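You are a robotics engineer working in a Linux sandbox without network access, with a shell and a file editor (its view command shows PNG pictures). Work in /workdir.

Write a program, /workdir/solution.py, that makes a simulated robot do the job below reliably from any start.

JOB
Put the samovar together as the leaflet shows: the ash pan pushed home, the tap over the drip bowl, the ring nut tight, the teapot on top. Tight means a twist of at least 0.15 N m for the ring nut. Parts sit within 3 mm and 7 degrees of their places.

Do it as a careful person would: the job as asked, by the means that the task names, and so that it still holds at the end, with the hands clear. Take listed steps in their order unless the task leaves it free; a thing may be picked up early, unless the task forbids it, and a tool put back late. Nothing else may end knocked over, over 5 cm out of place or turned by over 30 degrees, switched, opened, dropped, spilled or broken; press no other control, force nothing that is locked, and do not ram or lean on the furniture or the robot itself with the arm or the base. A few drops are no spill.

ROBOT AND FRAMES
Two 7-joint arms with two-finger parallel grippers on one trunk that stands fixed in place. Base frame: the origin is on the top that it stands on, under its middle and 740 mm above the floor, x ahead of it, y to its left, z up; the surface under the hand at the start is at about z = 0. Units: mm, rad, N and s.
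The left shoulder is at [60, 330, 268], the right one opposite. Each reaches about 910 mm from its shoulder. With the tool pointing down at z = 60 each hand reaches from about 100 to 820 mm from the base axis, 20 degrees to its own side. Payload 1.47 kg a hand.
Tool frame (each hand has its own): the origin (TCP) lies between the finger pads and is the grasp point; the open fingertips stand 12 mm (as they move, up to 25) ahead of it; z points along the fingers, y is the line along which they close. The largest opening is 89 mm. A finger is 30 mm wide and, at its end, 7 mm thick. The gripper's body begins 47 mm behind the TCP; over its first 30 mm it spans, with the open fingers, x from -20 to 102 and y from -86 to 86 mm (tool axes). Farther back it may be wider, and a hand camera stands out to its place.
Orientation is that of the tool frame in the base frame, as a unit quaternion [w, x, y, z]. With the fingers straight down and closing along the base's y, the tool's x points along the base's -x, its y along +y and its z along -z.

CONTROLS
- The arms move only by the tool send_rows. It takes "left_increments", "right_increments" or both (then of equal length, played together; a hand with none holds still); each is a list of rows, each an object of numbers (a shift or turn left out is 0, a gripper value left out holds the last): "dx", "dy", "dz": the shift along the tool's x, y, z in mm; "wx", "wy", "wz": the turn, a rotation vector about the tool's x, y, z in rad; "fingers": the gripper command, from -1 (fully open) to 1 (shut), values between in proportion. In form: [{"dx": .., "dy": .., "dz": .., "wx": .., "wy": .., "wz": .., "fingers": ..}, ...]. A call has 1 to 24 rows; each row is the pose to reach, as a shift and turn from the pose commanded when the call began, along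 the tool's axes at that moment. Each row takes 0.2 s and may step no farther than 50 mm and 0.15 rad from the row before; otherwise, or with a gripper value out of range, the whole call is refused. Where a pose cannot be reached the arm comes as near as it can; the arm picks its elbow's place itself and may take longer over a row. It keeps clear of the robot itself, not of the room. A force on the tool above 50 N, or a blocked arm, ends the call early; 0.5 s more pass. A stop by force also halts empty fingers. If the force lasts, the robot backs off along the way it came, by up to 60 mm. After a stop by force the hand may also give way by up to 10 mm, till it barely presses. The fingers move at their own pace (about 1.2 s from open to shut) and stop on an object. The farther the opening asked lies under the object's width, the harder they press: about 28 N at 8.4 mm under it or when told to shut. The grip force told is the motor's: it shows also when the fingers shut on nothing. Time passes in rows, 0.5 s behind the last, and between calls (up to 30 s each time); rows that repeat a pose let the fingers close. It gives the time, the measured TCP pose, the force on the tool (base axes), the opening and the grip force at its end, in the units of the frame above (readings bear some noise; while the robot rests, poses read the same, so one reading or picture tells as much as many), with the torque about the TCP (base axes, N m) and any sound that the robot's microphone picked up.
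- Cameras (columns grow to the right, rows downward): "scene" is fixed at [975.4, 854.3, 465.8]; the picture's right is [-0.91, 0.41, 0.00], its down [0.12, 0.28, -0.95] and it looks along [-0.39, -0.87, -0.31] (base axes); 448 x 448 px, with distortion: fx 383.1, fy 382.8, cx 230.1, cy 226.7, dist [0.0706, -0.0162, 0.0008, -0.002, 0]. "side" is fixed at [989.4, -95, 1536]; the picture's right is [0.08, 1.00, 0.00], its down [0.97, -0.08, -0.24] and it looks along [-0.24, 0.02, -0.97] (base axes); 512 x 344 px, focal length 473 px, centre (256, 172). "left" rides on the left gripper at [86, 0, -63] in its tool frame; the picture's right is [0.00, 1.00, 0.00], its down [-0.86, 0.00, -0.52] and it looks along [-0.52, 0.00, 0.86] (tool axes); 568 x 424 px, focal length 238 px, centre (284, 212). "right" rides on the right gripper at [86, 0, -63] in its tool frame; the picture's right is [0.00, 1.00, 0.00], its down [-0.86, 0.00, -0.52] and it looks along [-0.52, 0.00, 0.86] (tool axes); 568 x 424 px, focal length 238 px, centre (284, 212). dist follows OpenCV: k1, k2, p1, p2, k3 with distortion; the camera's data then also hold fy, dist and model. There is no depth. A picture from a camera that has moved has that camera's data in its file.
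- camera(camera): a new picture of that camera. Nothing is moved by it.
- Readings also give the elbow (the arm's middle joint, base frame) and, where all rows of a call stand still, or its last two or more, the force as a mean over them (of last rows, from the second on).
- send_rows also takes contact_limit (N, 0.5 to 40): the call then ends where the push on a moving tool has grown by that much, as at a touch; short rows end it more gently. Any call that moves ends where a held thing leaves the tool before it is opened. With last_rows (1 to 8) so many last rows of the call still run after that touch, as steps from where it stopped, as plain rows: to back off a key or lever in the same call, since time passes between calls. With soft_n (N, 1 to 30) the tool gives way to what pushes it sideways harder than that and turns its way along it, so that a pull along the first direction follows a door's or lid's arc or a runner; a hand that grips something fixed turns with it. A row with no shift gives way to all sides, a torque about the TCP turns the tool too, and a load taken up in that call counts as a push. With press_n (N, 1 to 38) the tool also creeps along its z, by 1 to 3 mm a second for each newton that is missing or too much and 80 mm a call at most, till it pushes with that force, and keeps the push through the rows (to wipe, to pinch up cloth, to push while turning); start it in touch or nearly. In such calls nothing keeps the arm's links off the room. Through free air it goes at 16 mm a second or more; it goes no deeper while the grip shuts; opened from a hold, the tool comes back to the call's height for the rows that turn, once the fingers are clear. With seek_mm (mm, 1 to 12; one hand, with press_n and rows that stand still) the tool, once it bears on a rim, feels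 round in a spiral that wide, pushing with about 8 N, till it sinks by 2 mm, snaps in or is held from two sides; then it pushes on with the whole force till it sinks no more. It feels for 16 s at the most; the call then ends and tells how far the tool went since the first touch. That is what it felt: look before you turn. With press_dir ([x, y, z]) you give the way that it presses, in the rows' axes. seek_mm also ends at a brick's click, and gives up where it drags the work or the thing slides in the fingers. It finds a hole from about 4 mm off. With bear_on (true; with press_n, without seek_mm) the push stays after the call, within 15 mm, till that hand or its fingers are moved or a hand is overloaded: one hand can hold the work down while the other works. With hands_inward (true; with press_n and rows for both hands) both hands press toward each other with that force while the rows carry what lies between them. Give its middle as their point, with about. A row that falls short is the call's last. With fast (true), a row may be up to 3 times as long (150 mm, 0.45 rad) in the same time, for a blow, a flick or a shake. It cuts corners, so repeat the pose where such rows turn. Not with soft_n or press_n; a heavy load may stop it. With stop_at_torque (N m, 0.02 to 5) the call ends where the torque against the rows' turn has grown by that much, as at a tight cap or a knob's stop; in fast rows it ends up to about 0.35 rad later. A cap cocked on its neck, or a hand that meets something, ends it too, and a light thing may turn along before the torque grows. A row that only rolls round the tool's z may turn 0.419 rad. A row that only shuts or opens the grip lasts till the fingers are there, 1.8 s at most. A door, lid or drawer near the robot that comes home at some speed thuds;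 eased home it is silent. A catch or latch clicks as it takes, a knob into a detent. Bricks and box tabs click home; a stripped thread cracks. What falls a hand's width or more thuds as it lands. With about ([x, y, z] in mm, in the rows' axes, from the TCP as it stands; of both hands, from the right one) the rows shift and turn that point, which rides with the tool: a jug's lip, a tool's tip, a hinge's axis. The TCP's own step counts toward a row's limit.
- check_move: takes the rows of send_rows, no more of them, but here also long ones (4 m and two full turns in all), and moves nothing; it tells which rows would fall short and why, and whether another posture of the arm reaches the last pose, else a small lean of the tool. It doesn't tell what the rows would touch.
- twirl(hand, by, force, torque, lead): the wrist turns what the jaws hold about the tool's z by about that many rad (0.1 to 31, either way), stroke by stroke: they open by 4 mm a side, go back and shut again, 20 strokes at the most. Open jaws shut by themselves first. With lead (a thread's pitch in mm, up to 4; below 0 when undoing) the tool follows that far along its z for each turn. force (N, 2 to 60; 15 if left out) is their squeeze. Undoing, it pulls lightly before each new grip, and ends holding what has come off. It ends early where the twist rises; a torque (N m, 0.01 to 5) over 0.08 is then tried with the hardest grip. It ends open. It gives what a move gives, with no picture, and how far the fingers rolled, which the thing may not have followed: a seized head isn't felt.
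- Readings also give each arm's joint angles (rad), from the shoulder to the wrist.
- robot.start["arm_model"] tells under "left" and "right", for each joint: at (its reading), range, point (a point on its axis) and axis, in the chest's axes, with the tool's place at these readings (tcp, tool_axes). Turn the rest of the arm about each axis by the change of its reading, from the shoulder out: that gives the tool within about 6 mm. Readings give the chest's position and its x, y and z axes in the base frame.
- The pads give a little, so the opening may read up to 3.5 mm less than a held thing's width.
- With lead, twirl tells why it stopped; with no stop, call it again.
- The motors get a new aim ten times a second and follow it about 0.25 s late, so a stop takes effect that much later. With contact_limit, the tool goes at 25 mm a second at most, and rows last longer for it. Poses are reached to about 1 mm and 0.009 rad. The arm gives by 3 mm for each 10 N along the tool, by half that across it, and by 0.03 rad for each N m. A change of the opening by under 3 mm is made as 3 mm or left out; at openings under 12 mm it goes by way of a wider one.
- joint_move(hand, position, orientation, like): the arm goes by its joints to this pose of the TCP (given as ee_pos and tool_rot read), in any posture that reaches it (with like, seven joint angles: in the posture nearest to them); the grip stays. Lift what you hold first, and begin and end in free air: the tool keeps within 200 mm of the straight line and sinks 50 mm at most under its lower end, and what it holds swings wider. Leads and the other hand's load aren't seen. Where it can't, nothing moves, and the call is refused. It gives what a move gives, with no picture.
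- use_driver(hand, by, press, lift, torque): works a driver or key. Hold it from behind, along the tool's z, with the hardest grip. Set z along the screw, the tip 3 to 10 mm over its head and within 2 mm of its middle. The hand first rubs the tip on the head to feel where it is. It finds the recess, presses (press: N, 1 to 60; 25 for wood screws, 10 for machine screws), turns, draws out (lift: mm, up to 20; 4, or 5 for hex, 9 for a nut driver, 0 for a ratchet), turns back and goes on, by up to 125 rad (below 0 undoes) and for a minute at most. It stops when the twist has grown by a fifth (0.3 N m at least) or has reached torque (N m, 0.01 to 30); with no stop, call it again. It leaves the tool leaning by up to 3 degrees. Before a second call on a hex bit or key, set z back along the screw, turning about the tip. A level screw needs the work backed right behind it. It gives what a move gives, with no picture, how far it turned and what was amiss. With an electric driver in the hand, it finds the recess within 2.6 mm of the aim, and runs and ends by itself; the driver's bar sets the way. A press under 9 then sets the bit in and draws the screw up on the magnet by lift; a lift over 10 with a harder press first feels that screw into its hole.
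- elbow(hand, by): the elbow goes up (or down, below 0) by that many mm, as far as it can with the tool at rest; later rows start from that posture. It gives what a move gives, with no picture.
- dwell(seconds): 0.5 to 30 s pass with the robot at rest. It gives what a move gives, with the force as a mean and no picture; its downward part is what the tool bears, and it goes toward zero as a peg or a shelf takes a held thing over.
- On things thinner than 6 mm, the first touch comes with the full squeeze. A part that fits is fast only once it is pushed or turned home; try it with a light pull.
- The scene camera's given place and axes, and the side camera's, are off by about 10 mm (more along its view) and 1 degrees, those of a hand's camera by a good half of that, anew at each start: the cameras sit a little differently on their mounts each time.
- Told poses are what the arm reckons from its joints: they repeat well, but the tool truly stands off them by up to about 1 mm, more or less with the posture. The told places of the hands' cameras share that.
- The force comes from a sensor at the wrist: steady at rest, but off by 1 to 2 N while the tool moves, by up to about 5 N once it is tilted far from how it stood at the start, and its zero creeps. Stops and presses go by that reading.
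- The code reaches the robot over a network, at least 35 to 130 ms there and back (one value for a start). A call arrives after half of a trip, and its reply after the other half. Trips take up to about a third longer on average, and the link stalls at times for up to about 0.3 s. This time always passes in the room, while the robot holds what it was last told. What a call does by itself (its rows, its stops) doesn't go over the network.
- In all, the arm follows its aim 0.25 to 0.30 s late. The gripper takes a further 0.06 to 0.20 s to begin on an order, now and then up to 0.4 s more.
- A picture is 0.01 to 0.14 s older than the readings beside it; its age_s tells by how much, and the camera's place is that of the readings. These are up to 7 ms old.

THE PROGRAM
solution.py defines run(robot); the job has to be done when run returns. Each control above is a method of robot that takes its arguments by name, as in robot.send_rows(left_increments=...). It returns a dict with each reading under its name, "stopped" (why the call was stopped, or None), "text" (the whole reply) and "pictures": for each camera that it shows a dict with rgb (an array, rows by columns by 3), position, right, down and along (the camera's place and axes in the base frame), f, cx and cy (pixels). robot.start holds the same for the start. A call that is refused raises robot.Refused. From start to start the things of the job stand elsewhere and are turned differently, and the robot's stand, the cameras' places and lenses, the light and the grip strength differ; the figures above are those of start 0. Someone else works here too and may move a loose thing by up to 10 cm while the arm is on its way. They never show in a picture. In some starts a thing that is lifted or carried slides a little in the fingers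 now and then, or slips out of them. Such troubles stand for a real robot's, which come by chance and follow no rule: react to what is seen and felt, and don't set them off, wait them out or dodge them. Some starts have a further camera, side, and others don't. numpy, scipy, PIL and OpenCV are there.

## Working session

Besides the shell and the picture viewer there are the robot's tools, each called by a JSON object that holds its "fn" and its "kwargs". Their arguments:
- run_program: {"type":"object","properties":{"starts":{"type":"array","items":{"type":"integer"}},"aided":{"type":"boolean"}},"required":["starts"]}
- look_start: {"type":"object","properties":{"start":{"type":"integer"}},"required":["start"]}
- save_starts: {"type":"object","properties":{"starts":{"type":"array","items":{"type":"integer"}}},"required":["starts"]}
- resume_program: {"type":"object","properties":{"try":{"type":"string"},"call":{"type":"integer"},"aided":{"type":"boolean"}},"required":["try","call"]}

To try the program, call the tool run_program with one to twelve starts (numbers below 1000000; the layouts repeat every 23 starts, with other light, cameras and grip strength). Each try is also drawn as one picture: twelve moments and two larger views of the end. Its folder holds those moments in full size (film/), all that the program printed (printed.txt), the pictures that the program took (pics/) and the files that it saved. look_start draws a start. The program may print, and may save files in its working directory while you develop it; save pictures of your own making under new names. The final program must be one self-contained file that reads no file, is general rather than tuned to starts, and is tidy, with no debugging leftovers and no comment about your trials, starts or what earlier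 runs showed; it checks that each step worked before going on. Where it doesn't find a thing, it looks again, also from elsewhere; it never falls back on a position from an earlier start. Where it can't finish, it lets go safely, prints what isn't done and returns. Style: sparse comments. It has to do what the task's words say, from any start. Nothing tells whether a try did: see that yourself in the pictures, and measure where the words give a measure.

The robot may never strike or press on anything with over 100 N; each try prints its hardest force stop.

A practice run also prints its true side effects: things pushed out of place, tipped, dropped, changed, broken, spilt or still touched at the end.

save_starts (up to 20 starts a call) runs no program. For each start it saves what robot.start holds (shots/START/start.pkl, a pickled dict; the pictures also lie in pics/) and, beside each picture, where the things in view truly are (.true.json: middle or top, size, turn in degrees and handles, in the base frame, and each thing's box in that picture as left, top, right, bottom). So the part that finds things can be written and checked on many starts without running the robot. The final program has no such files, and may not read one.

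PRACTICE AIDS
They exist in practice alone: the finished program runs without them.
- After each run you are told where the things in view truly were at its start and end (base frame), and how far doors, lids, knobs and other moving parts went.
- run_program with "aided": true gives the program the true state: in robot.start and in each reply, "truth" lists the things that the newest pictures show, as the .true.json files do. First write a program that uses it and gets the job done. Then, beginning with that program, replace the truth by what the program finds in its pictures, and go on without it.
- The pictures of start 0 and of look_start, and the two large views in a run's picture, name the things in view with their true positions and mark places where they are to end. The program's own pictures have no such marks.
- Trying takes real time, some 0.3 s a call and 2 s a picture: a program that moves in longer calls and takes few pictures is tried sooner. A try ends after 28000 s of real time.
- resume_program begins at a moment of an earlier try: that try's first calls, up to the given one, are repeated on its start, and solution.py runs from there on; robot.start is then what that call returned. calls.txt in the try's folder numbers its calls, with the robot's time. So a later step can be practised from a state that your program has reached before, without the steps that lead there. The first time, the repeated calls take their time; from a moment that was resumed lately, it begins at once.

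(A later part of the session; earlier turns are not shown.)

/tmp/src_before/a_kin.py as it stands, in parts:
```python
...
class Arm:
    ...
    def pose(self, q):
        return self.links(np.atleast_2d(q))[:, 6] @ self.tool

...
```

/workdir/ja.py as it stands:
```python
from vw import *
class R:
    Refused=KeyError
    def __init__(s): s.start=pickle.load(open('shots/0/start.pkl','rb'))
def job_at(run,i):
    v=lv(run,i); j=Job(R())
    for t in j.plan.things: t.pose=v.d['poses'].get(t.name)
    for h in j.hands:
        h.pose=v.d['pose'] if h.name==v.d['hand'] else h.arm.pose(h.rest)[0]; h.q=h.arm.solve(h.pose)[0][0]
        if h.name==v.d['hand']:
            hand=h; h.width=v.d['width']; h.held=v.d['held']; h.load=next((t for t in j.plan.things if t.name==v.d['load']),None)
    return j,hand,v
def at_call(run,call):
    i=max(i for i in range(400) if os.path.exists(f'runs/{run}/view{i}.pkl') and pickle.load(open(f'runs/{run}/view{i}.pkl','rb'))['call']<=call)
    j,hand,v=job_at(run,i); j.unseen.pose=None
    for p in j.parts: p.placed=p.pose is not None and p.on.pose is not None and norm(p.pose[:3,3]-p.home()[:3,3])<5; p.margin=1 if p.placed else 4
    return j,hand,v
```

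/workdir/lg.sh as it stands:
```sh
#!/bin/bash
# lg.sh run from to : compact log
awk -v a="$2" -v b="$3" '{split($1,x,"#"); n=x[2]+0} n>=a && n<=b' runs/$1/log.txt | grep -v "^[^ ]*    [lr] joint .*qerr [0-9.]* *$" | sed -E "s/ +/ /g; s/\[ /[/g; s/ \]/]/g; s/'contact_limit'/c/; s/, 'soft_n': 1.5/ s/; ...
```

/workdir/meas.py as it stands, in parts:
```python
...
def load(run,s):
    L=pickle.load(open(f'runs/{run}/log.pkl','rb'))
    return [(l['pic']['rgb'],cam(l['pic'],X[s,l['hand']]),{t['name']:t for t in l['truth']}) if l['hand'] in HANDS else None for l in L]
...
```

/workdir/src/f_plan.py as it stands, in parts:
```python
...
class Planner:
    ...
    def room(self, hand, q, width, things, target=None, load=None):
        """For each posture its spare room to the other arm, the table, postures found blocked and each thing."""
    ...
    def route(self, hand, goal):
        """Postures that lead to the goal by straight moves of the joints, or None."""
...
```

```bash
cd /workdir; ./lg.sh 016_start4020 36 75 200
```

```text
79s#39 settle base [16, 17] m=0.60 [696.5 -163.7 12.] err [-0.8 -0.9 0.] tilt 0.0/0 yaw 0.6
86s#41 r [0 0 0] at [677.3 -169. 334.4] F [-0.1 0.1 -0.2] w 62.1 0.1 
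86s#42 settle base [16, 17, 18] m=0.60 [696.3 -164.2 12.] err [-1. -1.4 0.] tilt 0.0/0 yaw 0.6
86s#42 fit base [18] m=0.64 [695.8 -164.6 11.8] err [-0.5 -1.2 -0.] tilt 0.5/0 yaw 0.7
86s#42 grasp base right 
90s#43 r [0.2 -0.3 34.5] {c: 8} at [685.7 -166.1 301.2] F [-0.1 -0.1 -0.2] w 62.1 0.1 
92s#44 r [-0.4 0.7 35.1] {c: 6} at [694.1 -165. 267.2] F [-0.1 -0.1 -0.1] w 62.1 0.1 
94s#45 r [0 0 0] at [693.7 -163.7 267.5] F [-0.7 2.6 0.] w 38.7 18.3 
96s#46 r [3.9 0. -14.5] at [694. -164. 278.7] F [-0.5 1.7 -10.4] w 38.4 17.6 
97s#47 r [11.7 0.1 -43.5] at [694.7 -165.4 319.8] F [-0.2 -0.3 0.2] w 30.1 0.0 STOP4 the held thing left the t 
98s#48 r [0 0 0] at [694.7 -165.4 320.1] F [-0.2 0.1 -0.1] w 49.9 0.0 
100s#49 r [0. 0. -25.] at [688. -166.6 344.] F [0. 0. -0.1] w 49.9 0.0 
101s#50 r [0.1 0. -45.] at [676.9 -169.8 387.1] F [0. 0.2 0.] w 49.9 0.0 
101s#50 SETBACK fetch the base slipped out
101s#50 mount ash pan 
101s#50 locate base 
101s#50 search base 
109s#56 find base [696.2 -161.7 12.] tilt 0 err [-1.8 -0.9 0.] tilt 0.0/0 yaw -0.1
109s#56 set_aside base 
109s#56 fetch base 
109s#56 inspect base right 
124s#60 settle base [22, 23] m=0.65 [697.4 -162. 12.] err [-1. -1.2 0.] tilt 0.0/0 yaw -0.6
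131s#62 r [0 0 0] at [680.3 -151.4 335.2] F [-0.2 0. 0.1] w 62.1 0.0 
131s#63 settle base [22, 23, 24] m=0.63 [696.7 -162. 12.] err [-1.6 -1.2 0.] tilt 0.0/0 yaw -0.4
131s#63 fit base [24] m=0.69 [695. -162. 11.7] err [-1.6 -0.9 -0.2] tilt 0.5/0 yaw 0.3
131s#63 grasp base right 
135s#64 r [-0.1 0. 35.] {c: 8} at [687.8 -156.8 301.1] F [-0.1 0. 0.1] w 62.1 0.1 
138s#65 r [-0.8 0. 34.9] {c: 6} at [695.3 -160.7 267.] F [0. 0.1 0.] w 62.1 0.1 
139s#66 r [0 0 0] at [695.6 -159.7 267.2] F [2.5 2.1 0.2] w 40.0 20.7 
141s#67 r [3.8 -0.1 -14.5] at [694.8 -160.2 278.] F [-0.5 1.6 -10.7] w 40.0 20.7 
142s#68 r [11.5 -0.2 -43.5] at [694.8 -161. 318.3] F [-0.2 0.2 -0.2] w 30.1 0.0 STOP4 the held thing left the t 
144s#69 r [0 0 0] at [694.7 -160.9 318.3] F [-0.1 0.1 -0.5] w 49.9 0.1 
145s#70 r [-0. 0. -25.] at [689.1 -157.6 342.6] F [0.1 0.1 -0.1] w 49.9 0.1 
147s#71 r [-0.1 0. -45.] at [678.6 -152.1 386.1] F [-0.1 0. -0.1] w 49.9 0.0 
147s#71 SETBACK fetch the base slipped out
147s#71 mount ash pan 
147s#71 locate base 
147s#71 search base 
```

```bash
cd /workdir; ./lg.sh 016_start4021 36 232 190 | grep -v "fit \| held \|(real" | head -150
```

```text
82s#39 settle tank [16, 17] m=0.57 [439.9 -389. 12.] err [-0.1 1.1 0.] tilt 0.0/0 yaw 0.1
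89s#41 r [0 0 0] at [370.3 -367.8 189.6] F [0. -0.1 0.6] w 25.2 0.1 
89s#42 settle tank [16, 17, 18] m=0.55 [439.9 -389.3 12.] err [-0.1 0.7 0.] tilt 0.0/0 yaw 0.0
89s#42 grasp tank right 
92s#43 r [-0. 0.4 34.5] {c: 8} at [373.9 -384.7 159.8] F [-0.2 -0.2 0.6] w 25.2 0.0 
95s#44 r [-0.1 -0.8 35.2] {c: 6} at [379.7 -401.1 129.3] F [0.2 -0.3 0.4] w 25.2 0.1 
97s#45 r [0 0 0] at [379.6 -401.1 129.3] F [0.3 -0.6 1.1] w 7.5 27.4 
98s#46 r [7.5 -0. -13.] at [379.3 -400.4 144.2] F [0. -0.3 -5.7] w 7.5 27.8 
100s#47 r [22.5 -0.1 -39.] at [378.6 -401.1 189.4] F [0.1 0. -5.8] w 7.5 27.7 
100s#48 set_down right 
100s#48 PLANNED DROPS {'tap key': 0, np.str_('infuser'): np.int64(50), np.str_('crown'): 50}
114s#51 r [-10.8 0.4 20.] {c: 6} at [534.7 -544.4 138.5] F [-0.3 -0.4 -5.5] w 7.5 27.7 
116s#52 r [-5.9 -0. 12.3] {c: 5} at [536. -543.7 129.2] F [-0.9 -0.6 -4.9] w 7.5 27.8 STOP6 Fnged by as much as was a 
117s#53 r [0 0 0] at [536.1 -544.1 129.5] F [-0.4 -0.3 0.6] w 19.1 0.2 
119s#54 r [-0. -0. -25.] at [524.5 -548.1 150.9] F [-0.2 -0.5 0.2] w 19.1 0.0 
120s#55 r [-0. 0. -45.] at [504.3 -554.8 190.9] F [-0.3 -0.3 0.3] w 19.1 0.1 
120s#55 inspect tank right 
124s#59 settle tank [21, 22] m=0.51 [523.3 -486.1 12.] err [-0.9 0.9 0.] tilt 0.0/0 yaw 0.5
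124s#59 fetch ash pan 
124s#59 inspect ash pan right 
133s#64 settle ash pan [23, 24] m=0.69 [544. -29.3 12.] err [-1. 0.4 0.] tilt 0.0/0 yaw -0.2
137s#66 r [0 0 0] at [549.9 49.5 118.4] F [0. -0.3 0.3] w 34.5 0.0 
137s#67 settle ash pan [23, 24, 25] m=0.70 [544.1 -29.4 12.] err [-0.9 0.3 0.] tilt 0.0/0 yaw -0.2
137s#67 grasp ash pan right 
140s#68 r [0.1 -0.5 35.2] {c: 8} at [546.5 40.3 84.] F [0.1 -0.6 0.3] w 34.5 0.1 
142s#69 r [0.6 0.8 34.7] {c: 6} at [545.5 32.4 50.] F [0. -0.4 0.4] w 34.5 0.1 
144s#70 r [0 0 0] at [545.4 32.4 49.8] F [-0.1 -0.5 0.4] w 15.7 27.4 
146s#71 r [-3.9 0. -14.5] at [545.4 32.5 65.] F [0. -0.5 -0.7] w 15.7 27.3 
147s#72 r [-11.8 0. -43.4] at [545.2 32.4 109.9] F [0.2 -0.3 -0.7] w 15.7 27.4 
147s#73 insert right 
159s#77 r [0.1 -0.2 0.6] {c: 8} at [506.6 -322.2 79.5] F [0.1 -0.3 -0.7] w 15.7 28.0 
159s#78 sight m=0.47 [0.4 -0.2 -0.] yaw -0.1 err [-0.6 0.6 -0.] tilt 0.0/0 yaw 0.0
162s#79 r [-6.7 3.2 16.2] {c: 8} at [508.1 -311.7 65.3] F [-0.1 -0.5 -0.7] w 15.7 27.4 
162s#80 sight m=0.46 [0.5 -0.1 -0.1] yaw -0.1 err [-0.4 0.7 -0.1] tilt 0.0/0 yaw -0.0
162s#80 feed right 
164s#81 r [-2.9 1.1 6.5] {c: 5} at [508.5 -306.2 60.9] F [0.1 -0.7 -0.8] w 15.7 27.6 
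167s#82 r [-10.8 2.3 4.7] {c: 2.5 s} at [510.4 -294.3 60.3] F [0.2 -0.4 -0.8] w 15.7 28.3 
170s#83 r [-53.1 11.6 24.7] {c: 6 s} at [518.1 -239.1 58.6] F [-0.1 -1.7 -0.5] w 15.7 27.9 STOP7 Fnged by as much as was a 
171s#84 r [0 0 0] at [518.1 -239. 58.6] F [-0.1 -0.6 0.] w 24.9 0.1 
173s#85 r [0. -0. -25.] at [514.3 -248.4 81.7] F [0. -0.4 0.1] w 24.9 0.0 
175s#86 r [0. -0. -45.] at [508.8 -264.6 122.3] F [-0.1 -0.4 -0.2] w 24.9 0.1 
175s#86 measure ash pan 
188s#91 sight m=0.52 [0.7 -0.1 -0.1] yaw -0.3 err [-0.2 0.8 0.] tilt 0.1/0 yaw -0.3
188s#91 MEASURED ash pan True [0. -0.3 0.1] ang 0.1 true [0.1 -0.7 0.5] 0 err [-0.4 0.3 -0.4] tilt 0.1/0 yaw -0.3
188s#91 mount drip bowl 
188s#91 fetch drip bowl 
196s#93 inspect drip bowl left 
203s#97 settle drip bowl [31, 32] m=0.64 [688.7 -42.5 12.] err [4.7 -2.5 0.] tilt 0.0/0
208s#99 l [0 0 0] at [672.1 -32.8 120.2] F [0. -0.9 -0.1] w 78.9 0.1 
208s#100 settle drip bowl [31, 32, 33] m=0.65 [688.6 -42.5 12.] err [4.6 -2.5 0.] tilt 0.0/0
208s#100 grasp drip bowl left 
210s#101 l [-5. 0.3 32.4] {c: 8} at [674.5 -34.5 88.] F [0.1 -1. -0.1] w 78.9 0.0 
213s#102 l [4.7 -0.1 37.6] {c: 6} at [686.9 -41.7 53.] F [0. -1.1 0.1] w 78.9 0.1 
215s#103 l [0 0 0] at [686.8 -41.7 53.1] F [-0.1 -1.1 0.6] w 56.3 23.3 
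216s#104 l [3.9 -0.1 -14.5] at [686.9 -41.4 67.5] F [-0.1 -1.1 -0.5] w 56.3 22.9 
218s#105 l [11.7 -0.2 -43.5] at [686.7 -41.8 112.6] F [0.1 -1.1 -0.5] w 56.3 22.8 
218s#106 insert left 
225s#109 l [-0. 0.5 -0.7] {c: 8} at [428.3 -160.1 85.] F [0.1 -0.9 -0.3] w 56.3 23.3 
225s#110 sight m=0.47 [1. -3.7 -0.1] yaw 0.1 err [0.8 -2.7 -0.1] tilt 0.0/0 yaw -0.1
227s#111 l [-5. 0.7 12.4] {c: 8} at [426.7 -158.9 71.9] F [0. -1.1 -0.4] w 56.3 23.0 
227s#112 sight m=0.44 [0.5 -3.8 -0.4] yaw 0.8 err [0.3 -2. -0.4] tilt 0.0/0 yaw 0.5
227s#112 feed left 
229s#113 l [-0.9 0.5 5.1] {c: 5} at [426.9 -159.4 66.7] F [0. -1. -0.1] w 56.3 22.4 
231s#114 l [-2.7 -0. 9.7] {c: 5 s} at [427.4 -160.2 61.1] F [0.1 -0.9 0.9] w 56.3 23.0 STOP9 Fnged by as much as was a 
232s#115 l [0 0 0] at [427.4 -160.2 61.1] F [-0.1 -0.7 0.1] w 67.3 0.0 
234s#116 l [-0. 0. -25.] at [422.8 -155.2 85.1] F [0.2 -1.1 -0.2] w 67.3 0.0 
236s#117 l [0. -0. -45.] at [415.8 -145.5 128.8] F [0.1 -0.9 -0.2] w 67.3 0.1 
236s#117 measure drip bowl 
240s#121 sight m=0.31 [-2.8 -1.6 0.2] yaw 0.1 err [-3. -0.5 0.1] tilt 0.0/0 yaw -0.1
240s#121 MEASURED drip bowl False [4. 2.8 -11.1] ang 4.2 true [-2.4 -0.8 0.5] 0 err [2.7 -2.7 -11.7] tilt 4.2/0
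240s#121 adjust drip bowl 
248s#124 l [0 0 0] at [434.3 -172.8 118.] F [-0.1 0.2 -0.2] w 79.2 0.1 
248s#124 grasp drip bowl left 
250s#125 l [-0.4 -0.1 35.2] {c: 8} at [430.2 -166.5 83.4] F [-0.1 0.1 -0.1] w 79.2 0.1 
252s#126 l [0.3 -0.6 34.8] {c: 6} at [428.2 -159.9 49.3] F [0. 0. -0.2] w 79.2 0.1 
255s#127 l [0 0 0] at [428.2 -160.1 49.6] F [0.1 -0.1 0.] w 56.0 27.7 
256s#128 l [-0.4 -0.1 -2.] {c: 12} at [427.6 -160. 51.] F [0.1 0. -0.9] w 56.0 27.2 
256s#128 feed left 
258s#129 l [-3.2 1.8 -12.3] {c: 5} at [425.6 -161.2 63.6] F [0. 0.3 -1.1] w 56.0 27.9 
259s#130 l [1.5 -0. 5.7] {c: 5 s} at [425.5 -160.8 57.9] F [0. -0.1 -0.8] w 56.0 27.6 
261s#131 l [0 0 0] at [425.5 -160.8 57.8] F [-0.2 0.2 -0.4] w 66.7 0.1 
262s#132 l [0.1 0. -25.] at [429.6 -165.7 82.2] F [-0.1 0.4 -0.3] w 66.7 0.0 
264s#133 l [0.1 0. -45.] at [437.2 -175. 126.1] F [-0.3 0.4 -0.2] w 66.7 0.1 
264s#133 measure drip bowl 
269s#137 sight m=0.35 [0.5 -1.4 -0.1] yaw 0.3 err [-2.5 -1.7 -0.1] tilt 0.0/0 yaw 0.1
269s#137 MEASURED drip bowl False [-3.1 -1. -4.4] ang 3.8 true [-4.2 -4.7 3.7] 8 err [-0.1 -0.8 -8.] tilt 3.8/8
269s#137 adjust drip bowl 
274s#139 l [0 0 0] at [420.7 -142.7 123.7] F [0.1 -0.4 0.1] w 78.9 0.1 
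274s#139 grasp drip bowl left 
276s#140 l [-0.1 -0.1 34.5] {c: 8} at [421.9 -149.5 90.5] F [0. -0.3 -0.1] w 78.9 0.0 
278s#141 l [0.4 -0.1 35.6] {c: 6} at [423.5 -158. 55.8] F [-0.3 -0.6 0.4] w 78.9 0.0 
280s#142 l [0 0 0] at [423.8 -157.7 56.1] F [0.6 0.5 1.2] w 57.1 25.9 
282s#143 l [0.4 0.1 -2.] {c: 12} at [423.7 -157.5 59.] F [-0.1 -0.4 -0.3] w 57.1 26.5 
282s#143 feed left 
285s#144 l [2.1 0.9 -4.2] {c: 5} at [423.3 -158.7 61.9] F [-0.2 -0.7 -0.8] w 57.1 26.1 
286s#145 l [-1.1 -0. 4.2] {c: 5 s} at [423.4 -159. 58.2] F [0. -0.6 -0.4] w 57.1 26.6 
288s#146 l [0 0 0] at [423.4 -159. 58.2] F [0. -0.8 0.1] w 67.3 0.0 
289s#147 l [0. -0. -25.] at [420. -153.6 82.2] F [0.1 -0.6 0.] w 67.3 0.0 
291s#148 l [0.1 0. -45.] at [412.9 -144.8 125.6] F [0.2 -0.7 -0.1] w 67.3 0.0 
291s#148 measure drip bowl 
295s#152 sight m=0.31 [-2.8 1.7 -0.1] yaw 0.2 err [-5.2 0.2 -0.1] tilt 0.0/0 yaw 0.3
295s#152 MEASURED drip bowl False [1.1 -0.4 -3.9] ang 3.4 true [-2.8 -4.5 3.7] 8 err [-1.1 -0.2 -7.4] tilt 3.4/8
295s#152 mount sealing ring 
295s#152 fetch sealing ring 
302s#154 inspect sealing ring right 
308s#158 settle sealing ring [43, 44] m=0.69 [691.5 -192.1 12.] err [-0.5 0.9 0.] tilt 0.0/0
313s#160 r [0 0 0] at [691.2 -209.1 104.6] F [0.1 -0.4 0.] w 82.4 0.1 
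313s#161 settle sealing ring [43, 44, 45] m=0.72 [691.3 -192. 12.] err [-0.7 1. 0.] tilt 0.0/0
313s#161 grasp sealing ring right 
315s#162 r [-0.2 0.2 34.8] {c: 8} at [691. -199.8 71.5] F [0.2 -0.2 0.] w 82.4 0.1 
318s#163 r [-0.1 -0.4 35.5] {c: 6} at [691.7 -190.5 37.] F [-0.1 -0.5 0.1] w 82.4 0.1 
320s#164 r [0 0 0] at [691.8 -190.6 37.2] F [0. -0.5 0.2] w 59.7 17.4 
322s#165 r [-3.9 0. -14.5] at [691.5 -190.3 51.9] F [-0.1 -0.4 -0.4] w 59.7 16.5 
323s#166 r [-11.8 0.1 -43.4] at [691.7 -190.8 97.6] F [0.2 -0.4 -0.3] w 59.7 16.9 
323s#167 insert right 
328s#170 r [0.2 -0.1 -0.1] {c: 8} at [523.3 -171. 316.] F [0. -0.4 -0.1] w 58.9 15.3 
328s#171 sight m=0.65 [6.1 -1.1 -0.2] yaw -0.0 err [0.8 -0.8 -0.2] tilt 0.0/0 yaw 0.3
330s#172 r [7.9 -4.1 11.5] {c: 8} at [529.7 -172.3 303.1] F [0.1 -0.6 -0.3] w 58.9 15.4 
330s#173 sight m=0.65 [6. -0.8 -0.2] yaw -0.0 err [0.7 -0.4 -0.2] tilt 0.1/0 yaw 0.3
330s#173 feed right 
331s#174 r [1.6 -0. 4.8] {c: 5} at [529.7 -172.2 298.3] F [0.4 -0.4 -0.1] w 58.9 15.7 
334s#175 r [3.3 -0.1 11.5] {c: 5 s} at [529.8 -172.4 285.6] F [0.4 -0.6 -0.2] w 58.9 15.4 
336s#176 r [8.8 -0.3 30.3] {c: 6 s} at [529.7 -172.4 254.6] F [0.2 -0.5 0.] w 58.9 15.3 
337s#177 r [0 0 0] at [529.7 -172.4 254.7] F [0.1 -0.4 0.1] w 69.9 0.0 heard: thud
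339s#178 r [-0.1 -0. -25.] at [533.7 -178. 278.4] F [-0.1 -0.3 0.] w 69.9 0.1 
340s#179 r [-0.1 -0.1 -45.] at [541.9 -187.1 321.8] F [0.2 -0.4 0.1] w 69.9 0.0 
340s#179 measure sealing ring 
355s#186 sight m=0.60 [5.3 0.5 0.1] yaw -0.2 err [0.1 0.9 0.1] tilt 0.1/0 yaw 0.1
355s#186 MEASURED sealing ring True [-0.8 -0.2 0.2] ang 0.1 true [-0.6 0.7 0.] 0 err [-0.8 0.7 0.2] tilt 0.1/0
355s#186 mount tank 
355s#186 fetch tank 
355s#186 inspect tank right 
360s#190 settle tank [51, 52] m=0.57 [523.8 -485.1 12.] err [-0.4 1.9 0.] tilt 0.0/0 yaw 0.5
370s#193 r [0 0 0] at [605.9 -489.2 178.4] F [0.4 -0.5 -0.3] w 26.1 0.0 
370s#194 settle tank [51, 52, 53] m=0.58 [524.3 -485.1 12.] err [0.1 1.9 0.] tilt 0.0/0 yaw 0.4
370s#194 grasp tank right 
373s#195 r [-0.1 -0.2 34.7] {c: 8} at [588.8 -506.7 154.1] F [0.5 -0.9 0.] w 26.1 0.0 
376s#196 r [-0.6 -0.7 35.3] {c: 6} at [572.5 -524.9 128.2] F [0.7 -0.4 0.] w 26.1 0.1 
378s#197 r [0 0 0] at [571.8 -524.5 127.5] F [0.6 -0.5 -0.2] w 8.1 27.7 
381s#198 r [10.6 0. -10.6] at [572.4 -525.1 143.1] F [0.8 -0.6 -6.1] w 8.1 27.5 
382s#199 r [31.8 0. -31.8] at [572.6 -524.6 188.1] F [0.6 -0.5 -6.4] w 8.1 28.2 
382s#200 insert right 
390s#203 r [0. 0.6 -0.3] {c: 8} at [574.7 -130.5 408.1] F [-0.3 -0.3 -6.] w 8.1 28.1 
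390s#204 sight m=0.40 [0.3 0.4 -0.] yaw -0.0 err [0.3 1.3 -0.] tilt 0.0/0 yaw 0.1
395s#205 r [-10.3 0.4 8.8] {c: 8} at [573.2 -128.6 394.9] F [-0.5 -0.5 -6.] w 8.1 28.0 
395s#206 sight m=0.50 [0.4 0.3 -0.] yaw -0.0 err [0.4 1.2 -0.] tilt 0.0/0 yaw 0.1
395s#206 feed right 
399s#207 r [-3.2 0.1 4.7] {c: 5} at [574.6 -130.4 389.5] F [-0.7 -0.5 -6.1] w 8.1 27.9 
401s#208 r [-8.5 0.5 8.4] {c: 9 s} at [574.5 -129.9 377.7] F [-0.1 -0.2 -5.8] w 8.1 28.0 
409s#209 r [-115.7 7.4 114.1] {c: 12 s} at [574.8 -130.3 216.5] F [0.5 -1.4 -0.2] w 8.1 27.6 
```

```bash
cd /workdir; ./lg.sh 016_start4021 209 410 170 | grep -v "fit \|(real\| \[0 0 0\] .* 0\.[01] $" | cut -c1-165 | grep -v "search\|inspect\|locate\|fetch\|mount tap" | head -120
```

```text
409s#209 r [-115.7 7.4 114.1] {c: 12 s} at [574.8 -130.3 216.5] F [0.5 -1.4 -0.2] w 8.1 27.6 
413s#211 r [0.1 -0.1 -25.] at [563.2 -116.4 232.4] F [-0.1 -0.3 0.4] w 19.7 0.0 
414s#212 r [0.2 -0.1 -45.] at [541.6 -93.2 264.5] F [-0.4 -0.4 0.2] w 19.7 0.1 
414s#212 measure tank 
418s#216 sight m=0.60 [-0.5 1.2 -0.1] yaw 0.1 err [-0.5 2.1 -0.1] tilt 0.0/0 yaw 0.2
418s#216 MEASURED tank True [-0.6 1.3 -0.9] ang 0.6 true [-2. -0.3 -0.] 0 err [-1.9 1.1 -0.8] tilt 0.2/0 yaw -0.2
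425s#221 settle tap key [59, 60] m=0.54 [682.2 -127.5 12.] err [-0.8 0.5 0.] tilt 0.0/0 yaw -0.1
429s#224 settle tap key [59, 60, 61] m=0.57 [682.3 -127.3 12.] err [-0.7 0.7 0.] tilt 0.0/0 yaw -0.1
429s#224 grasp tap key right 
432s#225 r [-0.2 -0.3 35.3] {c: 8} at [681.7 -127.2 111.] F [0. -0.5 0.3] w 27.5 0.1 
435s#226 r [0.5 -0.2 35.3] {c: 6} at [682.6 -127.9 75.2] F [0. -0.7 0.1] w 27.5 0.0 
436s#227 r [0 0 0] at [682.3 -127.1 75.4] F [0. -0.4 0.] w 6.1 27.8 
438s#228 r [-0. -0. -15.] at [681.9 -127.3 90.2] F [0. -0.6 0.] w 6.1 27.7 
440s#229 r [-0.1 -0.1 -45.] at [682.5 -127.2 135.2] F [0.1 -0.6 -0.2] w 6.1 27.4 
440s#230 held tap key 62 [683.2 -127.4 71.6] err [0.3 0.7 -0.4] tilt 0.3/0 yaw -0.0 
440s#230 insert right 
440s#230 FORCED DROP tap key 0
443s#232 r [0 0 0] at [682.5 -127.2 135.1] F [0.2 -0.6 0.] w 0.0 23.3 
446s#234 r [-0. -0. -25.] at [682.3 -127.1 160.3] F [-0.2 -0.4 0.2] w 15.9 0.0 
447s#235 r [-0. -0. -45.] at [682.6 -127.2 205.2] F [0.3 -0.5 0.] w 15.9 0.1 
447s#235 SETBACK insert the tap key slipped out
455s#242 find tap key [684.7 -110.4 25.6] tilt 102 err [-1.5 -0. 0.4] tilt 101.7/100 yaw 9.5
471s#247 settle tap key [66, 67] m=0.42 [687.1 -112.6 14.9] err [1.1 -2.4 -11.2] tilt 103.5/100 yaw -4.8
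487s#256 find tap key [684.7 -110.7 25.1] tilt 101 err [-1.6 -0.3 0.1] tilt 101.0/100 yaw 10.1
506s#262 settle tap key [71, 72] m=0.39 [687.3 -114.2 10.9] err [1.8 -3.6 -13.] tilt 98.7/100 yaw 1.8
522s#271 find tap key [684.4 -110.6 25.4] tilt 101 err [-1.9 -0.2 0.3] tilt 101.4/100 yaw 10.2
540s#277 settle tap key [76, 77] m=0.40 [686.8 -112.8 15.9] err [1.2 -1.7 -10.6] tilt 104.7/100 yaw -6.7
556s#286 find tap key [684.3 -110.8 25.9] tilt 102 err [-1.7 0.5 0.5] tilt 102.0/100 yaw 9.6
573s#292 settle tap key [81, 82] m=0.41 [686.4 -112.7 16.7] err [0.9 -1.7 -10.3] tilt 105.5/100 yaw -8.2
590s#301 find tap key [686.1 -110.9 22.8] tilt 98 err [-1.2 0.6 -0.7] tilt 97.8/100 yaw 14.0
608s#307 settle tap key [86, 87] m=0.36 [685.4 -116.3 23.9] err [0.4 -4.6 -0.2] tilt 99.0/100 yaw -3.7
622s#315 find tap key [685.5 -111.1 23.8] tilt 99 err [-1.2 0.4 -0.5] tilt 99.5/100 yaw 11.4
640s#321 settle tap key [91, 92] m=0.38 [685.2 -116.1 24.3] err [0.7 -4.6 -0.4] tilt 100.6/100 yaw -6.4
655s#329 find tap key [684.5 -111.1 24.9] tilt 101 err [-1.7 0.4 0.1] tilt 100.8/100 yaw 10.6
675s#335 settle tap key [96, 97] m=0.45 [686.6 -112.6 15.4] err [0.8 -1.5 -11.] tilt 104.2/100 yaw -4.5
675s#335 GAVE UP key no grip for the tap key
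675s#335 mount tank lid 
690s#342 settle tank lid [98, 99] m=0.74 [407.7 241. 9.] err [-1.3 -0.4 -1.3] tilt 10.9/10 yaw -0.5
695s#345 settle tank lid [98, 99, 100] m=0.73 [407.7 240.9 9.] err [-1.4 -0.5 -1.3] tilt 10.8/10 yaw -0.4
695s#345 grasp tank lid right 
698s#346 r [-0.1 -0.6 35.] {c: 8} at [453.4 246. 94.] F [0.1 -0.5 0.1] w 28.1 0.1 
701s#347 r [-0.1 0.6 35.1] {c: 6} at [456.1 248.5 59.3] F [0.2 -0.2 0.2] w 28.1 0.0 
702s#348 r [0 0 0] at [456. 248.5 59.4] F [0.3 0. 0.2] w 14.8 28.7 
704s#349 r [1.3 1. -14.9] at [456.2 249. 74.1] F [-0.1 -0.3 -1.6] w 14.8 28.0 
706s#350 r [3.8 3.1 -44.7] at [456.4 249.5 118.6] F [0.2 -0.3 -1.5] w 14.8 27.6 
706s#351 held tank lid 101 [408. 242. 69.1] err [-1. 0.6 -1.2] tilt 10.5/10 yaw -0.6 
706s#351 insert right 
711s#354 r [0.1 -0. -0.3] {c: 8} at [521.5 -223.5 330.6] F [0.1 -0.3 -1.3] w 14.8 27.9 
711s#355 held tank lid 102 [530.6 -172.4 283.9] err [0.7 0.6 -0.1] tilt 0.3/0 yaw 0.3 
711s#355 sight m=0.11 [0. 0. 0.] yaw 0.0 err [-28.9 81.1 -0.8] tilt 0.2/0 yaw 69.8
713s#356 r [-4. -0.8 13.6] {c: 8} at [521.1 -222.3 316.6] F [0.1 -0.7 -1.3] w 14.8 27.8 
713s#357 held tank lid 103 [530.3 -170.9 270.] err [0.3 1.1 0.] tilt 0.3/1 yaw -0.2 
713s#357 sight m=0.13 [0. 0. 0.] yaw 0.0 err [-28.9 81.1 -0.8] tilt 0.2/0 yaw 69.8
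713s#357 feed right 
715s#358 r [-1.4 0.6 5.] {c: 5} at [521.2 -222.6 311.3] F [-0.2 -0.5 -1.4] w 14.8 27.3 
718s#359 r [-3.1 -0.1 11.6] {c: 5 s} at [521. -223.1 299.4] F [-0.1 -0.2 -1.1] w 14.8 27.9 
720s#360 r [-11.2 -0.3 42.4] {c: 6 s} at [522.1 -221.8 264.6] F [-0.6 -0.7 0.5] w 14.8 28.3 STOP6 Fnged by as much as was a 
722s#361 r [2.1 0. -7.7] {c: 8} at [522.1 -222.2 272.4] F [0.1 -0.6 -1.2] w 14.8 28.5 
722s#362 held tank lid 104 [530.7 -171.4 225.1] err [-0.2 0.7 0.1] tilt 0.7/1 yaw -0.1 
722s#362 sight m=0.10 [0. 0. 0.] yaw 0.0 err [-28.9 81.1 -0.8] tilt 0.2/0 yaw 69.8
725s#363 r [-3.2 0.8 1.1] {c: 5} at [519.5 -222.1 270.4] F [0. -0.6 -1.5] w 14.8 27.1 
727s#364 r [-3.2 0.1 11.6] {c: 5 s} at [519.5 -222.5 264.4] F [-0.2 -0.8 0.8] w 14.8 28.2 STOP9 Fnged by as much as was a 
729s#365 r [2.1 -0. -7.7] {c: 8} at [520. -222.2 272.1] F [0. -0.6 -1.3] w 14.8 28.3 
729s#366 held tank lid 105 [528.6 -170.8 225.1] err [-0.2 0.2 0.1] tilt 0.5/0 yaw -0.1 
729s#366 sight m=0.09 [0. 0. 0.] yaw 0.0 err [-28.9 81.1 -0.8] tilt 0.2/0 yaw 69.8
732s#367 r [1.8 2.4 1.9] {c: 5} at [521.1 -224.8 271.1] F [0.1 -0.6 -1.4] w 14.8 27.7 
734s#368 r [-3.2 0.1 11.6] {c: 5 s} at [521.9 -224.3 264.4] F [-0.5 -0.8 0.9] w 14.8 27.6 STOP9 Fnged by as much as was a 
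736s#369 r [2.2 -0.1 -7.7] {c: 8} at [521.6 -224.8 272.5] F [0. -0.3 -1.3] w 14.8 27.8 
736s#370 held tank lid 106 [530.8 -173.4 225.5] err [-0.1 0.7 -0.5] tilt 0.4/0 yaw -0.2 
736s#370 sight m=0.09 [0. 0. 0.] yaw 0.0 err [-28.9 81.1 -0.8] tilt 0.2/0 yaw 69.8
739s#371 r [-0.8 -3.1 1.5] {c: 5} at [521.5 -221.4 270.5] F [-0.2 -0.4 -1.2] w 14.8 27.8 
741s#372 r [-3.3 0.1 11.5] {c: 5 s} at [522.2 -221.3 264.4] F [-0.3 -0.7 0.9] w 14.8 28.4 STOP9 Fnged by as much as was a 
743s#373 r [2.2 -0.1 -7.7] {c: 8} at [522.7 -221.2 272.3] F [0.2 -0.6 -1.3] w 14.8 27.9 
743s#374 held tank lid 107 [531.9 -169.8 225.5] err [-0. 0.3 -0.5] tilt 0.4/0 yaw -0.3 
743s#374 sight m=0.10 [0. 0. 0.] yaw 0.0 err [-28.9 80.1 -0.8] tilt 0.2/0 yaw 69.8
745s#375 r [-2.2 2.4 1.1] {c: 5} at [519.8 -223.8 270.3] F [-0.1 -0.5 -1.2] w 14.8 27.9 
748s#376 r [-3.4 0.2 11.5] {c: 5 s} at [520.5 -223.1 264.1] F [0. -0.8 0.9] w 14.8 27.5 STOP9 Fnged by as much as was a 
749s#377 r [2.2 -0.1 -7.7] {c: 8} at [520.3 -223.2 271.4] F [0. -0.3 -1.4] w 14.8 28.1 
749s#378 held tank lid 108 [529.5 -171.5 225.6] err [0.6 0.5 0.6] tilt 0.4/0 yaw -0.2 
749s#378 sight m=0.07 [0. 0. 0.] yaw 0.0 err [-28.9 80.1 -0.8] tilt 0.2/0 yaw 69.8
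752s#379 r [-1.4 2.7 1.2] {c: 5} at [519.1 -226.2 270.2] F [0.3 -0.4 -1.2] w 14.8 27.9 
755s#380 r [-3.4 0.2 11.5] {c: 5 s} at [518.9 -225.2 264.2] F [-0.1 -1. 0.5] w 14.8 27.9 STOP9 Fnged by as much as was a 
756s#381 r [2.3 -0.2 -7.7] {c: 8} at [518.7 -225.2 272.4] F [0. -0.5 -1.2] w 14.8 27.9 
756s#382 held tank lid 109 [528.4 -173.4 225.9] err [0.6 0.6 -0.1] tilt 0.5/0 yaw -0.2 
756s#382 sight m=0.09 [0. 0. 0.] yaw 0.0 err [-28.9 80.1 -0.8] tilt 0.2/0 yaw 69.8
760s#383 r [3.2 -1.8 2.9] {c: 5} at [523.1 -223.6 270.1] F [-0.1 -0.4 -1.3] w 14.8 28.4 
762s#384 r [-3.5 0.3 11.5] {c: 5 s} at [523.5 -223.4 264.5] F [-0.3 -0.8 0.5] w 14.8 27.7 STOP9 Fnged by as much as was a 
763s#385 r [2.3 -0.2 -7.6] {c: 8} at [523.8 -223.5 271.7] F [0. -0.6 -1.3] w 14.8 28.2 
763s#386 held tank lid 110 [533.2 -171.8 225.4] err [0.3 0.2 -0.6] tilt 0.4/0 yaw -0.2 
763s#386 sight m=0.06 [0. 0. 0.] yaw 0.0 err [-28.9 80.1 -0.8] tilt 0.2/0 yaw 69.8
767s#387 r [-5. -2.3 -0.6] {c: 5} at [518.5 -220.9 271.2] F [0.2 -0.3 -1.1] w 15.1 28.1 
770s#388 r [-3.6 0.3 11.5] {c: 5 s} at [519.2 -219.9 264.4] F [-0.2 -0.9 1.] w 15.1 27.9 STOP9 Fnged by as much as was a 
771s#389 r [2.4 -0.2 -7.6] {c: 8} at [519.1 -220.1 272.] F [0. -0.5 -1.4] w 15.1 27.9 
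771s#390 held tank lid 111 [528.6 -168.1 225.5] err [-0.3 0.8 -0.5] tilt 0.5/0 yaw -0.3 
771s#390 sight m=0.12 [0. 0. 0.] yaw 0.0 err [-28.9 80.1 -0.8] tilt 0.2/0 yaw 69.8
776s#391 r [12.1 -0.9 -38.4] {c: 10} at [519.5 -220.2 312.7] F [-0.5 -0.4 -1.3] w 15.1 28.0 
777s#392 r [6.4 2.3 -16.3] {c: 8} at [520.1 -223.2 329.9] F [-0.2 -0.2 -1.3] w 15.1 27.8 
777s#392 SETBACK feed the tank lid will not go in
777s#392 mount tank lid 
777s#392 put_away right 
777s#392 set_down right 
782s#394 r joint at [461.3 -420.8 192.7] F [0.9 -0.5 -0.2] w 4.1 0.0 qerr 0.39 stopped (right hand): the held thing left the tool; the commanded pose is now the meas
783s#395 r [0 0 0] at [461.8 -421.1 193.9] F [-0.3 -0.3 0.4] w 24.1 0.2 
785s#396 r [-0.1 -0. -25.] at [453.9 -422.1 218.1] F [-0.2 -0.5 0.4] w 24.1 0.1 
786s#397 r [-0.1 -0. -45.] at [441.2 -424.3 260.9] F [-0.1 -0.7 0.4] w 24.1 0.2 
786s#397 SETBACK set_down the tank lid slipped out
794s#403 find tank lid [459.7 -461.8 41.] tilt 176 err [-1.4 0.5 -0.9] tilt 175.7/180 yaw 0.2
806s#407 settle tank lid [115, 116] m=0.61 [459.5 -461.2 40.8] err [-0.1 0.5 -1.2] tilt 178.2/180 yaw -30.7
806s#407 SETBACK mount the tank lid is out of reach
806s#407 mount tank lid 
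```

```bash
cd /workdir; export OMP_NUM_THREADS=1 OPENBLAS_NUM_THREADS=1; cat > tr.py <<'E'
import pickle,sys,os,numpy as np
run,names=sys.argv[1],sys.argv[2:]; last={}
for i in range(500):
    f=f'runs/{run}/view{i}.pkl'
    if not os.path.exists(f): break
    d=pickle.load(open(f,'rb'))
    for n,t in (d['truth'] or {}).items():
        if any(k in n for k in names) or not names:
            c=np.r_[t['centre'],t['yaw'],t.get('tilt',0)]
            if n in last and abs(c-last[n][0]).max()>2.1 and d['load']not in (n,n.split()[-1]): print(f"view {last[n][1]}->{i} #{last[n][2]}->{d['call']}",n,last[n][0],'->',c)
            last[n]=c,i,d['call']
E
python3 tr.py 016_start4021 base tank key bowl; awk '{split($1,x,"#"); n=x[2]+0} n>=235 && n<=345' runs/016_start4021/log.txt | grep joint | sed -E 's/ +/ /g' | awk '{print}' | cut -c1-120 | head -70
```

```text
view 20->21 #50->57 samovar tank [ 524. -464.  101. -180.    1.] -> [ 524. -464.   71. -180.    0.]
view 36->37 #112->119 drip bowl [ 425. -157.   47.  -65.    2.] -> [ 425. -157.   36.  -65.    0.]
view 38->39 #121->135 drip bowl [ 425. -157.   36.  -65.    0.] -> [ 423. -158.   39.  -67.    8.]
view 40->41 #137->150 drip bowl [ 423. -158.   39.  -67.    8.] -> [ 424. -159.   39.  -53.    8.]
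view 56->57 #206->214 samovar tank [ 508. -168.  337.  -98.    1.] -> [ 509. -170.  159.  -97.    0.]
view 62->63 #230->237 tap key [ 683. -128.   98.  -14.    0.] -> [684. -85.  20.   4. 100.]
view 75->76 #271->275 samovar base [ 488. -167.  140.  -98.    0.] -> [ 528. -231.  140. -162.    0.]
view 75->76 #271->275 drip bowl [ 424. -159.   39.  -53.    8.] -> [ 509. -171.   36. -124.    0.]
view 75->76 #271->275 samovar tank [ 509. -170.  159.  -97.    0.] -> [ 537. -250.  159. -170.    0.]
view 95->96 #329->333 samovar tank [ 537. -250.  159. -170.    0.] -> [ 536. -250.  159. -167.    0.]
view 111->112 #390->399 tank lid [ 529. -169.  241.   83.    0.] -> [ 460. -462.   27. -130.  180.]
view 114->115 #403->405 samovar tank [ 537. -249.  159. -168.    0.] -> [ 517. -274.  159.  -83.    0.]
449s#236 r joint at [ 696.9 -128.1 234.8] F [ 0. -0.3 0. ] w 15.9 0.1 qerr 0.04 
451s#238 r joint at [ 682.7 -194.4 224.2] F [ 0.1 -0.9 0.1] w 15.9 0.0 qerr 0.02 
453s#240 r joint at [ 589.7 -148.2 300.2] F [-0.3 -0.3 0.1] w 15.9 0.1 qerr 0.03 
455s#241 r joint at [601.1 14.7 153.8] F [-0.2 -0.9 0.1] w 15.9 0.1 qerr 0.05 
464s#243 r joint at [ 310. -459.8 518.1] F [-0.4 -0.4 -0.1] w 15.9 0.0 qerr 0.02 
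467s#244 l joint at [657.8 -42.9 100.9] F [-0.1 -0.5 -0.2] w 67.3 0.1 qerr 0.01 
471s#246 l joint at [683.5 -86.9 114.6] F [-0.3 -0.5 -0.5] w 67.3 0.0 qerr 0.04 
474s#248 l joint at [429.9 208.8 439.4] F [-0.6 -0.1 -0.2] w 67.3 0.0 qerr 0.02 
477s#249 l joint at [310.2 459.8 517.6] F [ 0.1 -0.3 -0.5] w 67.3 0.0 qerr 0.02 
479s#250 r joint at [ 648.4 -104.4 231.2] F [-0.1 -0.1 0.3] w 15.9 0.0 qerr 0.02 
483s#252 r joint at [ 649.2 -143.2 224.1] F [-0.2 -0.4 0.3] w 15.9 0.0 qerr 0.05 
485s#254 r joint at [ 531.3 -103.3 440. ] F [-0.3 -0.5 0.1] w 15.9 0.0 qerr 0.07 
487s#255 r joint at [539.8 -2.8 153.3] F [-0.4 -0.7 0.2] w 15.9 0.0 qerr 0.02 
494s#257 r joint at [539.9 -3.1 223.2] F [-0.3 -0.7 0.1] w 15.9 0.1 qerr 0.02 
498s#258 r joint at [ 309.5 -459.5 517.6] F [-0.2 0. 0.3] w 15.9 0.0 qerr 0.02 
501s#259 l joint at [657.5 -43.2 100.9] F [-0.3 -0.5 -0.4] w 67.3 0.1 qerr 0.01 
506s#261 l joint at [683.4 -87. 114.5] F [-0.4 -0.1 -0.4] w 67.3 0.0 qerr 0.04 
508s#263 l joint at [429.7 208.7 440.1] F [-0.7 -0.4 0.3] w 67.3 0.0 qerr 0.01 
511s#264 l joint at [309.4 459.9 517.8] F [-0.6 0.1 -0.1] w 67.3 0.1 qerr 0.02 
514s#265 r joint at [ 647.9 -105.8 232. ] F [-0.3 -0.7 0.1] w 15.9 0.2 qerr 0.02 
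519s#267 r joint at [ 649. -143.4 223.8] F [-0.1 -0.5 0. ] w 15.9 0.0 qerr 0.02 
521s#269 r joint at [ 531.8 -104.1 440.1] F [-0.3 -0.4 0.5] w 15.9 0.1 qerr 0.10 
522s#270 r joint at [540.6 -3.3 153.5] F [-0.1 -0.9 0.5] w 15.9 0.0 qerr 0.02 
529s#272 r joint at [539.9 -3.1 223.4] F [-0.1 -0.7 0.2] w 15.9 0.1 qerr 0.03 
533s#273 r joint at [ 309.9 -459.9 517.3] F [ 0.3 -0.4 0.3] w 15.9 0.1 qerr 0.04 
536s#274 l joint at [658.1 -42.7 100.7] F [-0.2 -0.8 0. ] w 67.3 0.1 qerr 0.00 
540s#276 l joint at [683.2 -86.3 114. ] F [-0.2 -0.5 0. ] w 67.3 0.0 qerr 0.06 
544s#278 l joint at [363.4 288.7 440.2] F [-0.4 -0.3 0.2] w 67.3 0.1 qerr 0.01 
546s#279 l joint at [310.1 460.1 517.5] F [-0.5 -0.2 -0.2] w 67.3 0.1 qerr 0.02 
548s#280 r joint at [ 647.9 -104.3 231.3] F [-0.6 -0.4 0.3] w 15.9 0.1 qerr 0.02 
552s#282 r joint at [ 648.6 -143. 224.1] F [ 0. -0.3 0.3] w 15.9 0.0 qerr 0.04 
554s#284 r joint at [ 531. -103.2 439.5] F [-0.3 -0.6 0. ] w 15.9 0.0 qerr 0.08 
556s#285 r joint at [540.2 -2.9 153.1] F [-0.5 -0.4 0.8] w 15.9 0.0 qerr 0.01 
562s#287 r joint at [540.2 -2. 223.6] F [ 0. -0.7 0.7] w 15.9 0.1 qerr 0.01 
566s#288 r joint at [ 309.7 -460. 517.7] F [ 0. -0.5 0.3] w 15.9 0.0 qerr 0.02 
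568s#289 l joint at [657.5 -42.9 100.7] F [-0.4 -0.5 -0.2] w 67.3 0.1 qerr 0.01 
573s#291 l joint at [682.7 -87.3 114.6] F [-0.3 -0.5 -0.1] w 67.3 0.1 qerr 0.02 
576s#293 l joint at [430.1 208.7 440.3] F [-0.5 -0.5 -0.3] w 67.3 0.0 qerr 0.01 
579s#294 l joint at [309.7 460.8 517.7] F [-0.2 0. -0.1] w 67.3 0.1 qerr 0.02 
582s#295 r joint at [ 648.5 -106. 231.3] F [-0.2 -0.7 0.3] w 15.9 0.0 qerr 0.01 
586s#297 r joint at [ 649.6 -143.9 224.4] F [-0.1 -0.4 0.2] w 15.9 0.1 qerr 0.01 
588s#299 r joint at [ 532.2 -105.1 440. ] F [-0.4 -0.2 -0.1] w 15.9 0.0 qerr 0.10 
590s#300 r joint at [540.1 -4.1 154. ] F [-0.3 -0.5 0.4] w 15.9 0.0 qerr 0.04 
598s#302 r joint at [539.3 -4.1 222.7] F [-0.5 -0.3 0.4] w 15.9 0.1 qerr 0.04 
601s#303 r joint at [ 309.9 -459.6 517.4] F [ 0.1 -0.2 0.2] w 15.9 0.2 qerr 0.02 
604s#304 l joint at [658.3 -43. 99.4] F [-0.5 -0.6 -0.1] w 67.3 0.1 qerr 0.00 
608s#306 l joint at [683.2 -5.5 69.3] F [-0.6 -1. 0. ] w 67.3 0.0 qerr 0.01 
610s#308 l joint at [309.3 460.3 518.1] F [-0.2 -0.2 -0.3] w 67.3 0.0 qerr 0.02 
614s#309 r joint at [ 648.9 -105.7 231.8] F [-0.2 -0.4 -0.1] w 15.9 0.1 qerr 0.02 
618s#311 r joint at [ 649.3 -142.7 224.2] F [-0.1 -0.5 0. ] w 15.9 0.0 qerr 0.03 
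620s#313 r joint at [ 531.7 -102.8 440.1] F [ 0.2 -0.4 -0.1] w 15.9 0.0 qerr 0.09 
622s#314 r joint at [540.7 -3.4 152.8] F [-0.5 -0.5 0.1] w 15.9 0.0 qerr 0.02 
628s#316 r joint at [541.5 -3.1 223.9] F [-0.3 -0.5 0.3] w 15.9 0.1 qerr 0.02 
632s#317 r joint at [ 309.7 -460.2 517.9] F [ 0.1 -0.6 0. ] w 15.9 0.0 qerr 0.02 
635s#318 l joint at [658.4 -42.5 100.2] F [-0.3 -0.8 -0.1] w 67.3 0.0 qerr 0.00 
640s#320 l joint at [682.8 -6. 69.7] F [-0.5 -0.4 0.2] w 67.3 0.1 qerr 0.01 
644s#322 l joint at [311. 459.3 517.9] F [-0.4 -0.2 0.1] w 67.3 0.1 qerr 0.02 
647s#323 r joint at [ 649. -105.9 232.2] F [-0.4 -0.5 0.4] w 15.9 0.0 qerr 0.01 
651s#325 r joint at [ 649.3 -144.3 224.9] F [ 0.2 -0.6 -0.1] w 15.9 0.0 qerr 0.04 
653s#327 r joint at [ 532.4 -104.6 440. ] F [ 0.2 -0.4 0.3] w 15.9 0.0 qerr 0.08 
655s#328 r joint at [540.8 -3.8 153.9] F [-0.4 -0.6 0.4] w 15.9 0.1 qerr 0.02 
663s#330 r joint at [540.2 -2.8 222.8] F [-0.3 -0.3 0.2] w 15.9 0.0 qerr 0.02 
667s#331 r joint at [ 310. -459.1 517.5] F [ 0.4 -0.7 0.5] w 15.9 0.1 qerr 0.02 
670s#332 l joint at [658.2 -42.4 101.6] F [-0.3 -0.5 0. ] w 67.3 0.1 qerr 0.01 
675s#334 l joint at [683.6 -88. 115. ] F [-0.3 -0.3 -0.3] w 67.3 0.1 qerr 0.06 
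680s#336 l joint at [363.4 288.8 439.7] F [-0.3 -0.2 -0.3] w 67.3 0.1 qerr 0.01 
682s#337 l joint at [309.8 460.5 518.1] F [-0.4 -0.1 -0.1] w 67.3 0.1 qerr 0.02 
686s#338 r joint at [360. 158. 313.7] F [ 0.2 -0.2 0.2] w 15.9 0.0 qerr 0.02 
687s#339 r joint at [406.6 234.8 163.7] F [ 0.2 -0.5 0.1] w 15.9 0.0 qerr 0.03 
690s#341 r joint at [361.8 158. 121.6] F [-0.4 -0.9 0.1] w 15.9 0.2 qerr 0.04 
```

```bash
cd /workdir; export OMP_NUM_THREADS=1 OPENBLAS_NUM_THREADS=1; ls runs/016_start4021 | grep -v view; sed -n '255,259p;270,275p' runs/016_start4021/calls.txt | cut -c1-400; cat > t.py <<'E'
from ja import *
np.set_printoptions(precision=2)
for call in (256,271):
    j,h,v=at_call('016_start4021',call)
    print(v.id,h.name,h.pose[:3,3],h.pose[:3,2],h.pose[:3,0],h.q,h.rest)
    path=j.plan.route(h,h.rest); print(path)
    q0=h.q
    for q1 in path:
        t=np.linspace(0,1,21)[:,None]; q=q0+t*(q1-q0); q0=q1
        th=[j.base,j.parts[3]]
        g=j.plan.room(h,q,h.width,th)
        for a,b in zip(h.arm.pose(q),g): print(a[:3,3].round(),a[:3,2].round(1),b[-2:].round())
    break
E
python3 t.py
```

```text
calls.txt
film
film.png
log.txt
pics
printed.txt
solution.py
255 486.9 s joint_move
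256 487.1 s camera
257 494.5 s joint_move
258 498.3 s joint_move
259 500.8 s joint_move
270 522.5 s joint_move
271 522.6 s camera
272 529.4 s joint_move
273 533.4 s joint_move
274 535.7 s joint_move
275 535.9 s camera
70 right [540.19  -2.51 153.45] [ 0.75 -0.44 -0.5 ] [ 0.43 -0.25  0.87] [ 0.96  0.45 -0.05  1.92 -1.25  1.11  2.25] [-0.48 -0.44  0.    1.59 -0.    1.99 -0.48]
[[ 0.95  0.33 -0.04  1.9  -1.19  1.17  2.11]
 [-0.48 -0.44  0.    1.59 -0.    1.99 -0.48]]
[540.  -3. 153.] [ 0.7 -0.4 -0.5] [20. 20.]
[540.  -2. 157.] [ 0.7 -0.4 -0.5] [20. 20.]
[540.  -2. 161.] [ 0.7 -0.4 -0.5] [20. 20.]
[541.  -2. 164.] [ 0.7 -0.4 -0.5] [20. 20.]
[541.  -2. 168.] [ 0.7 -0.4 -0.5] [20. 20.]
[541.  -2. 171.] [ 0.7 -0.4 -0.5] [20. 20.]
[541.  -2. 175.] [ 0.7 -0.4 -0.5] [20. 20.]
[541.  -2. 178.] [ 0.7 -0.4 -0.5] [20. 20.]
[541.  -2. 182.] [ 0.7 -0.4 -0.5] [20. 20.]
[541.  -2. 185.] [ 0.7 -0.4 -0.5] [20. 20.]
[541.  -2. 189.] [ 0.7 -0.4 -0.5] [20. 20.]
[541.  -2. 192.] [ 0.7 -0.4 -0.5] [20. 20.]
[541.  -2. 196.] [ 0.7 -0.4 -0.5] [20. 20.]
[541.  -2. 199.] [ 0.7 -0.4 -0.5] [20. 20.]
[541.  -2. 203.] [ 0.7 -0.4 -0.5] [20. 20.]
[541.  -2. 206.] [ 0.7 -0.4 -0.5] [20. 20.]
[541.  -2. 210.] [ 0.7 -0.4 -0.5] [20. 20.]
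[541.  -2. 213.] [ 0.7 -0.4 -0.5] [20. 20.]
[540.  -2. 217.] [ 0.7 -0.4 -0.5] [20. 20.]
[540.  -2. 220.] [ 0.7 -0.4 -0.5] [20. 20.]
[540.  -3. 223.] [ 0.7 -0.4 -0.5] [20. 20.]
[540.  -3. 223.] [ 0.7 -0.4 -0.5] [20. 20.]
[557. -44. 244.] [ 0.7 -0.5 -0.5] [20. 19.]
[569. -87. 264.] [ 0.6 -0.6 -0.5] [20. 20.]
[ 576. -129.  282.] [ 0.5 -0.6 -0.6] [20. 20.]
[ 578. -170.  299.] [ 0.5 -0.7 -0.6] [20. 20.]
[ 576. -210.  316.] [ 0.4 -0.7 -0.6] [20. 20.]
[ 570. -248.  331.] [ 0.3 -0.7 -0.7] [20. 20.]
[ 560. -283.  346.] [ 0.2 -0.7 -0.7] [20. 20.]
[ 548. -315.  360.] [ 0.1 -0.6 -0.7] [20. 20.]
[ 533. -345.  374.] [ 0.1 -0.6 -0.8] [20. 20.]
[ 516. -371.  387.] [ 0.  -0.6 -0.8] [20. 20.]
[ 497. -394.  400.] [-0.  -0.5 -0.9] [20. 20.]
[ 477. -414.  413.] [-0.1 -0.5 -0.9] [20. 20.]
[ 456. -430.  426.] [-0.1 -0.4 -0.9] [20. 20.]
[ 434. -443.  439.] [-0.1 -0.3 -0.9] [20. 20.]
[ 413. -453.  452.] [-0.1 -0.3 -1. ] [20. 20.]
[ 391. -460.  465.] [-0.1 -0.2 -1. ] [20. 20.]
[ 370. -464.  478.] [-0.1 -0.2 -1. ] [20. 20.]
[ 349. -465.  492.] [-0.1 -0.1 -1. ] [20. 20.]
[ 329. -464.  505.] [-0. -0. -1.] [20. 20.]
[ 310. -460.  518.] [ 0.  0. -1.] [20. 20.]
```

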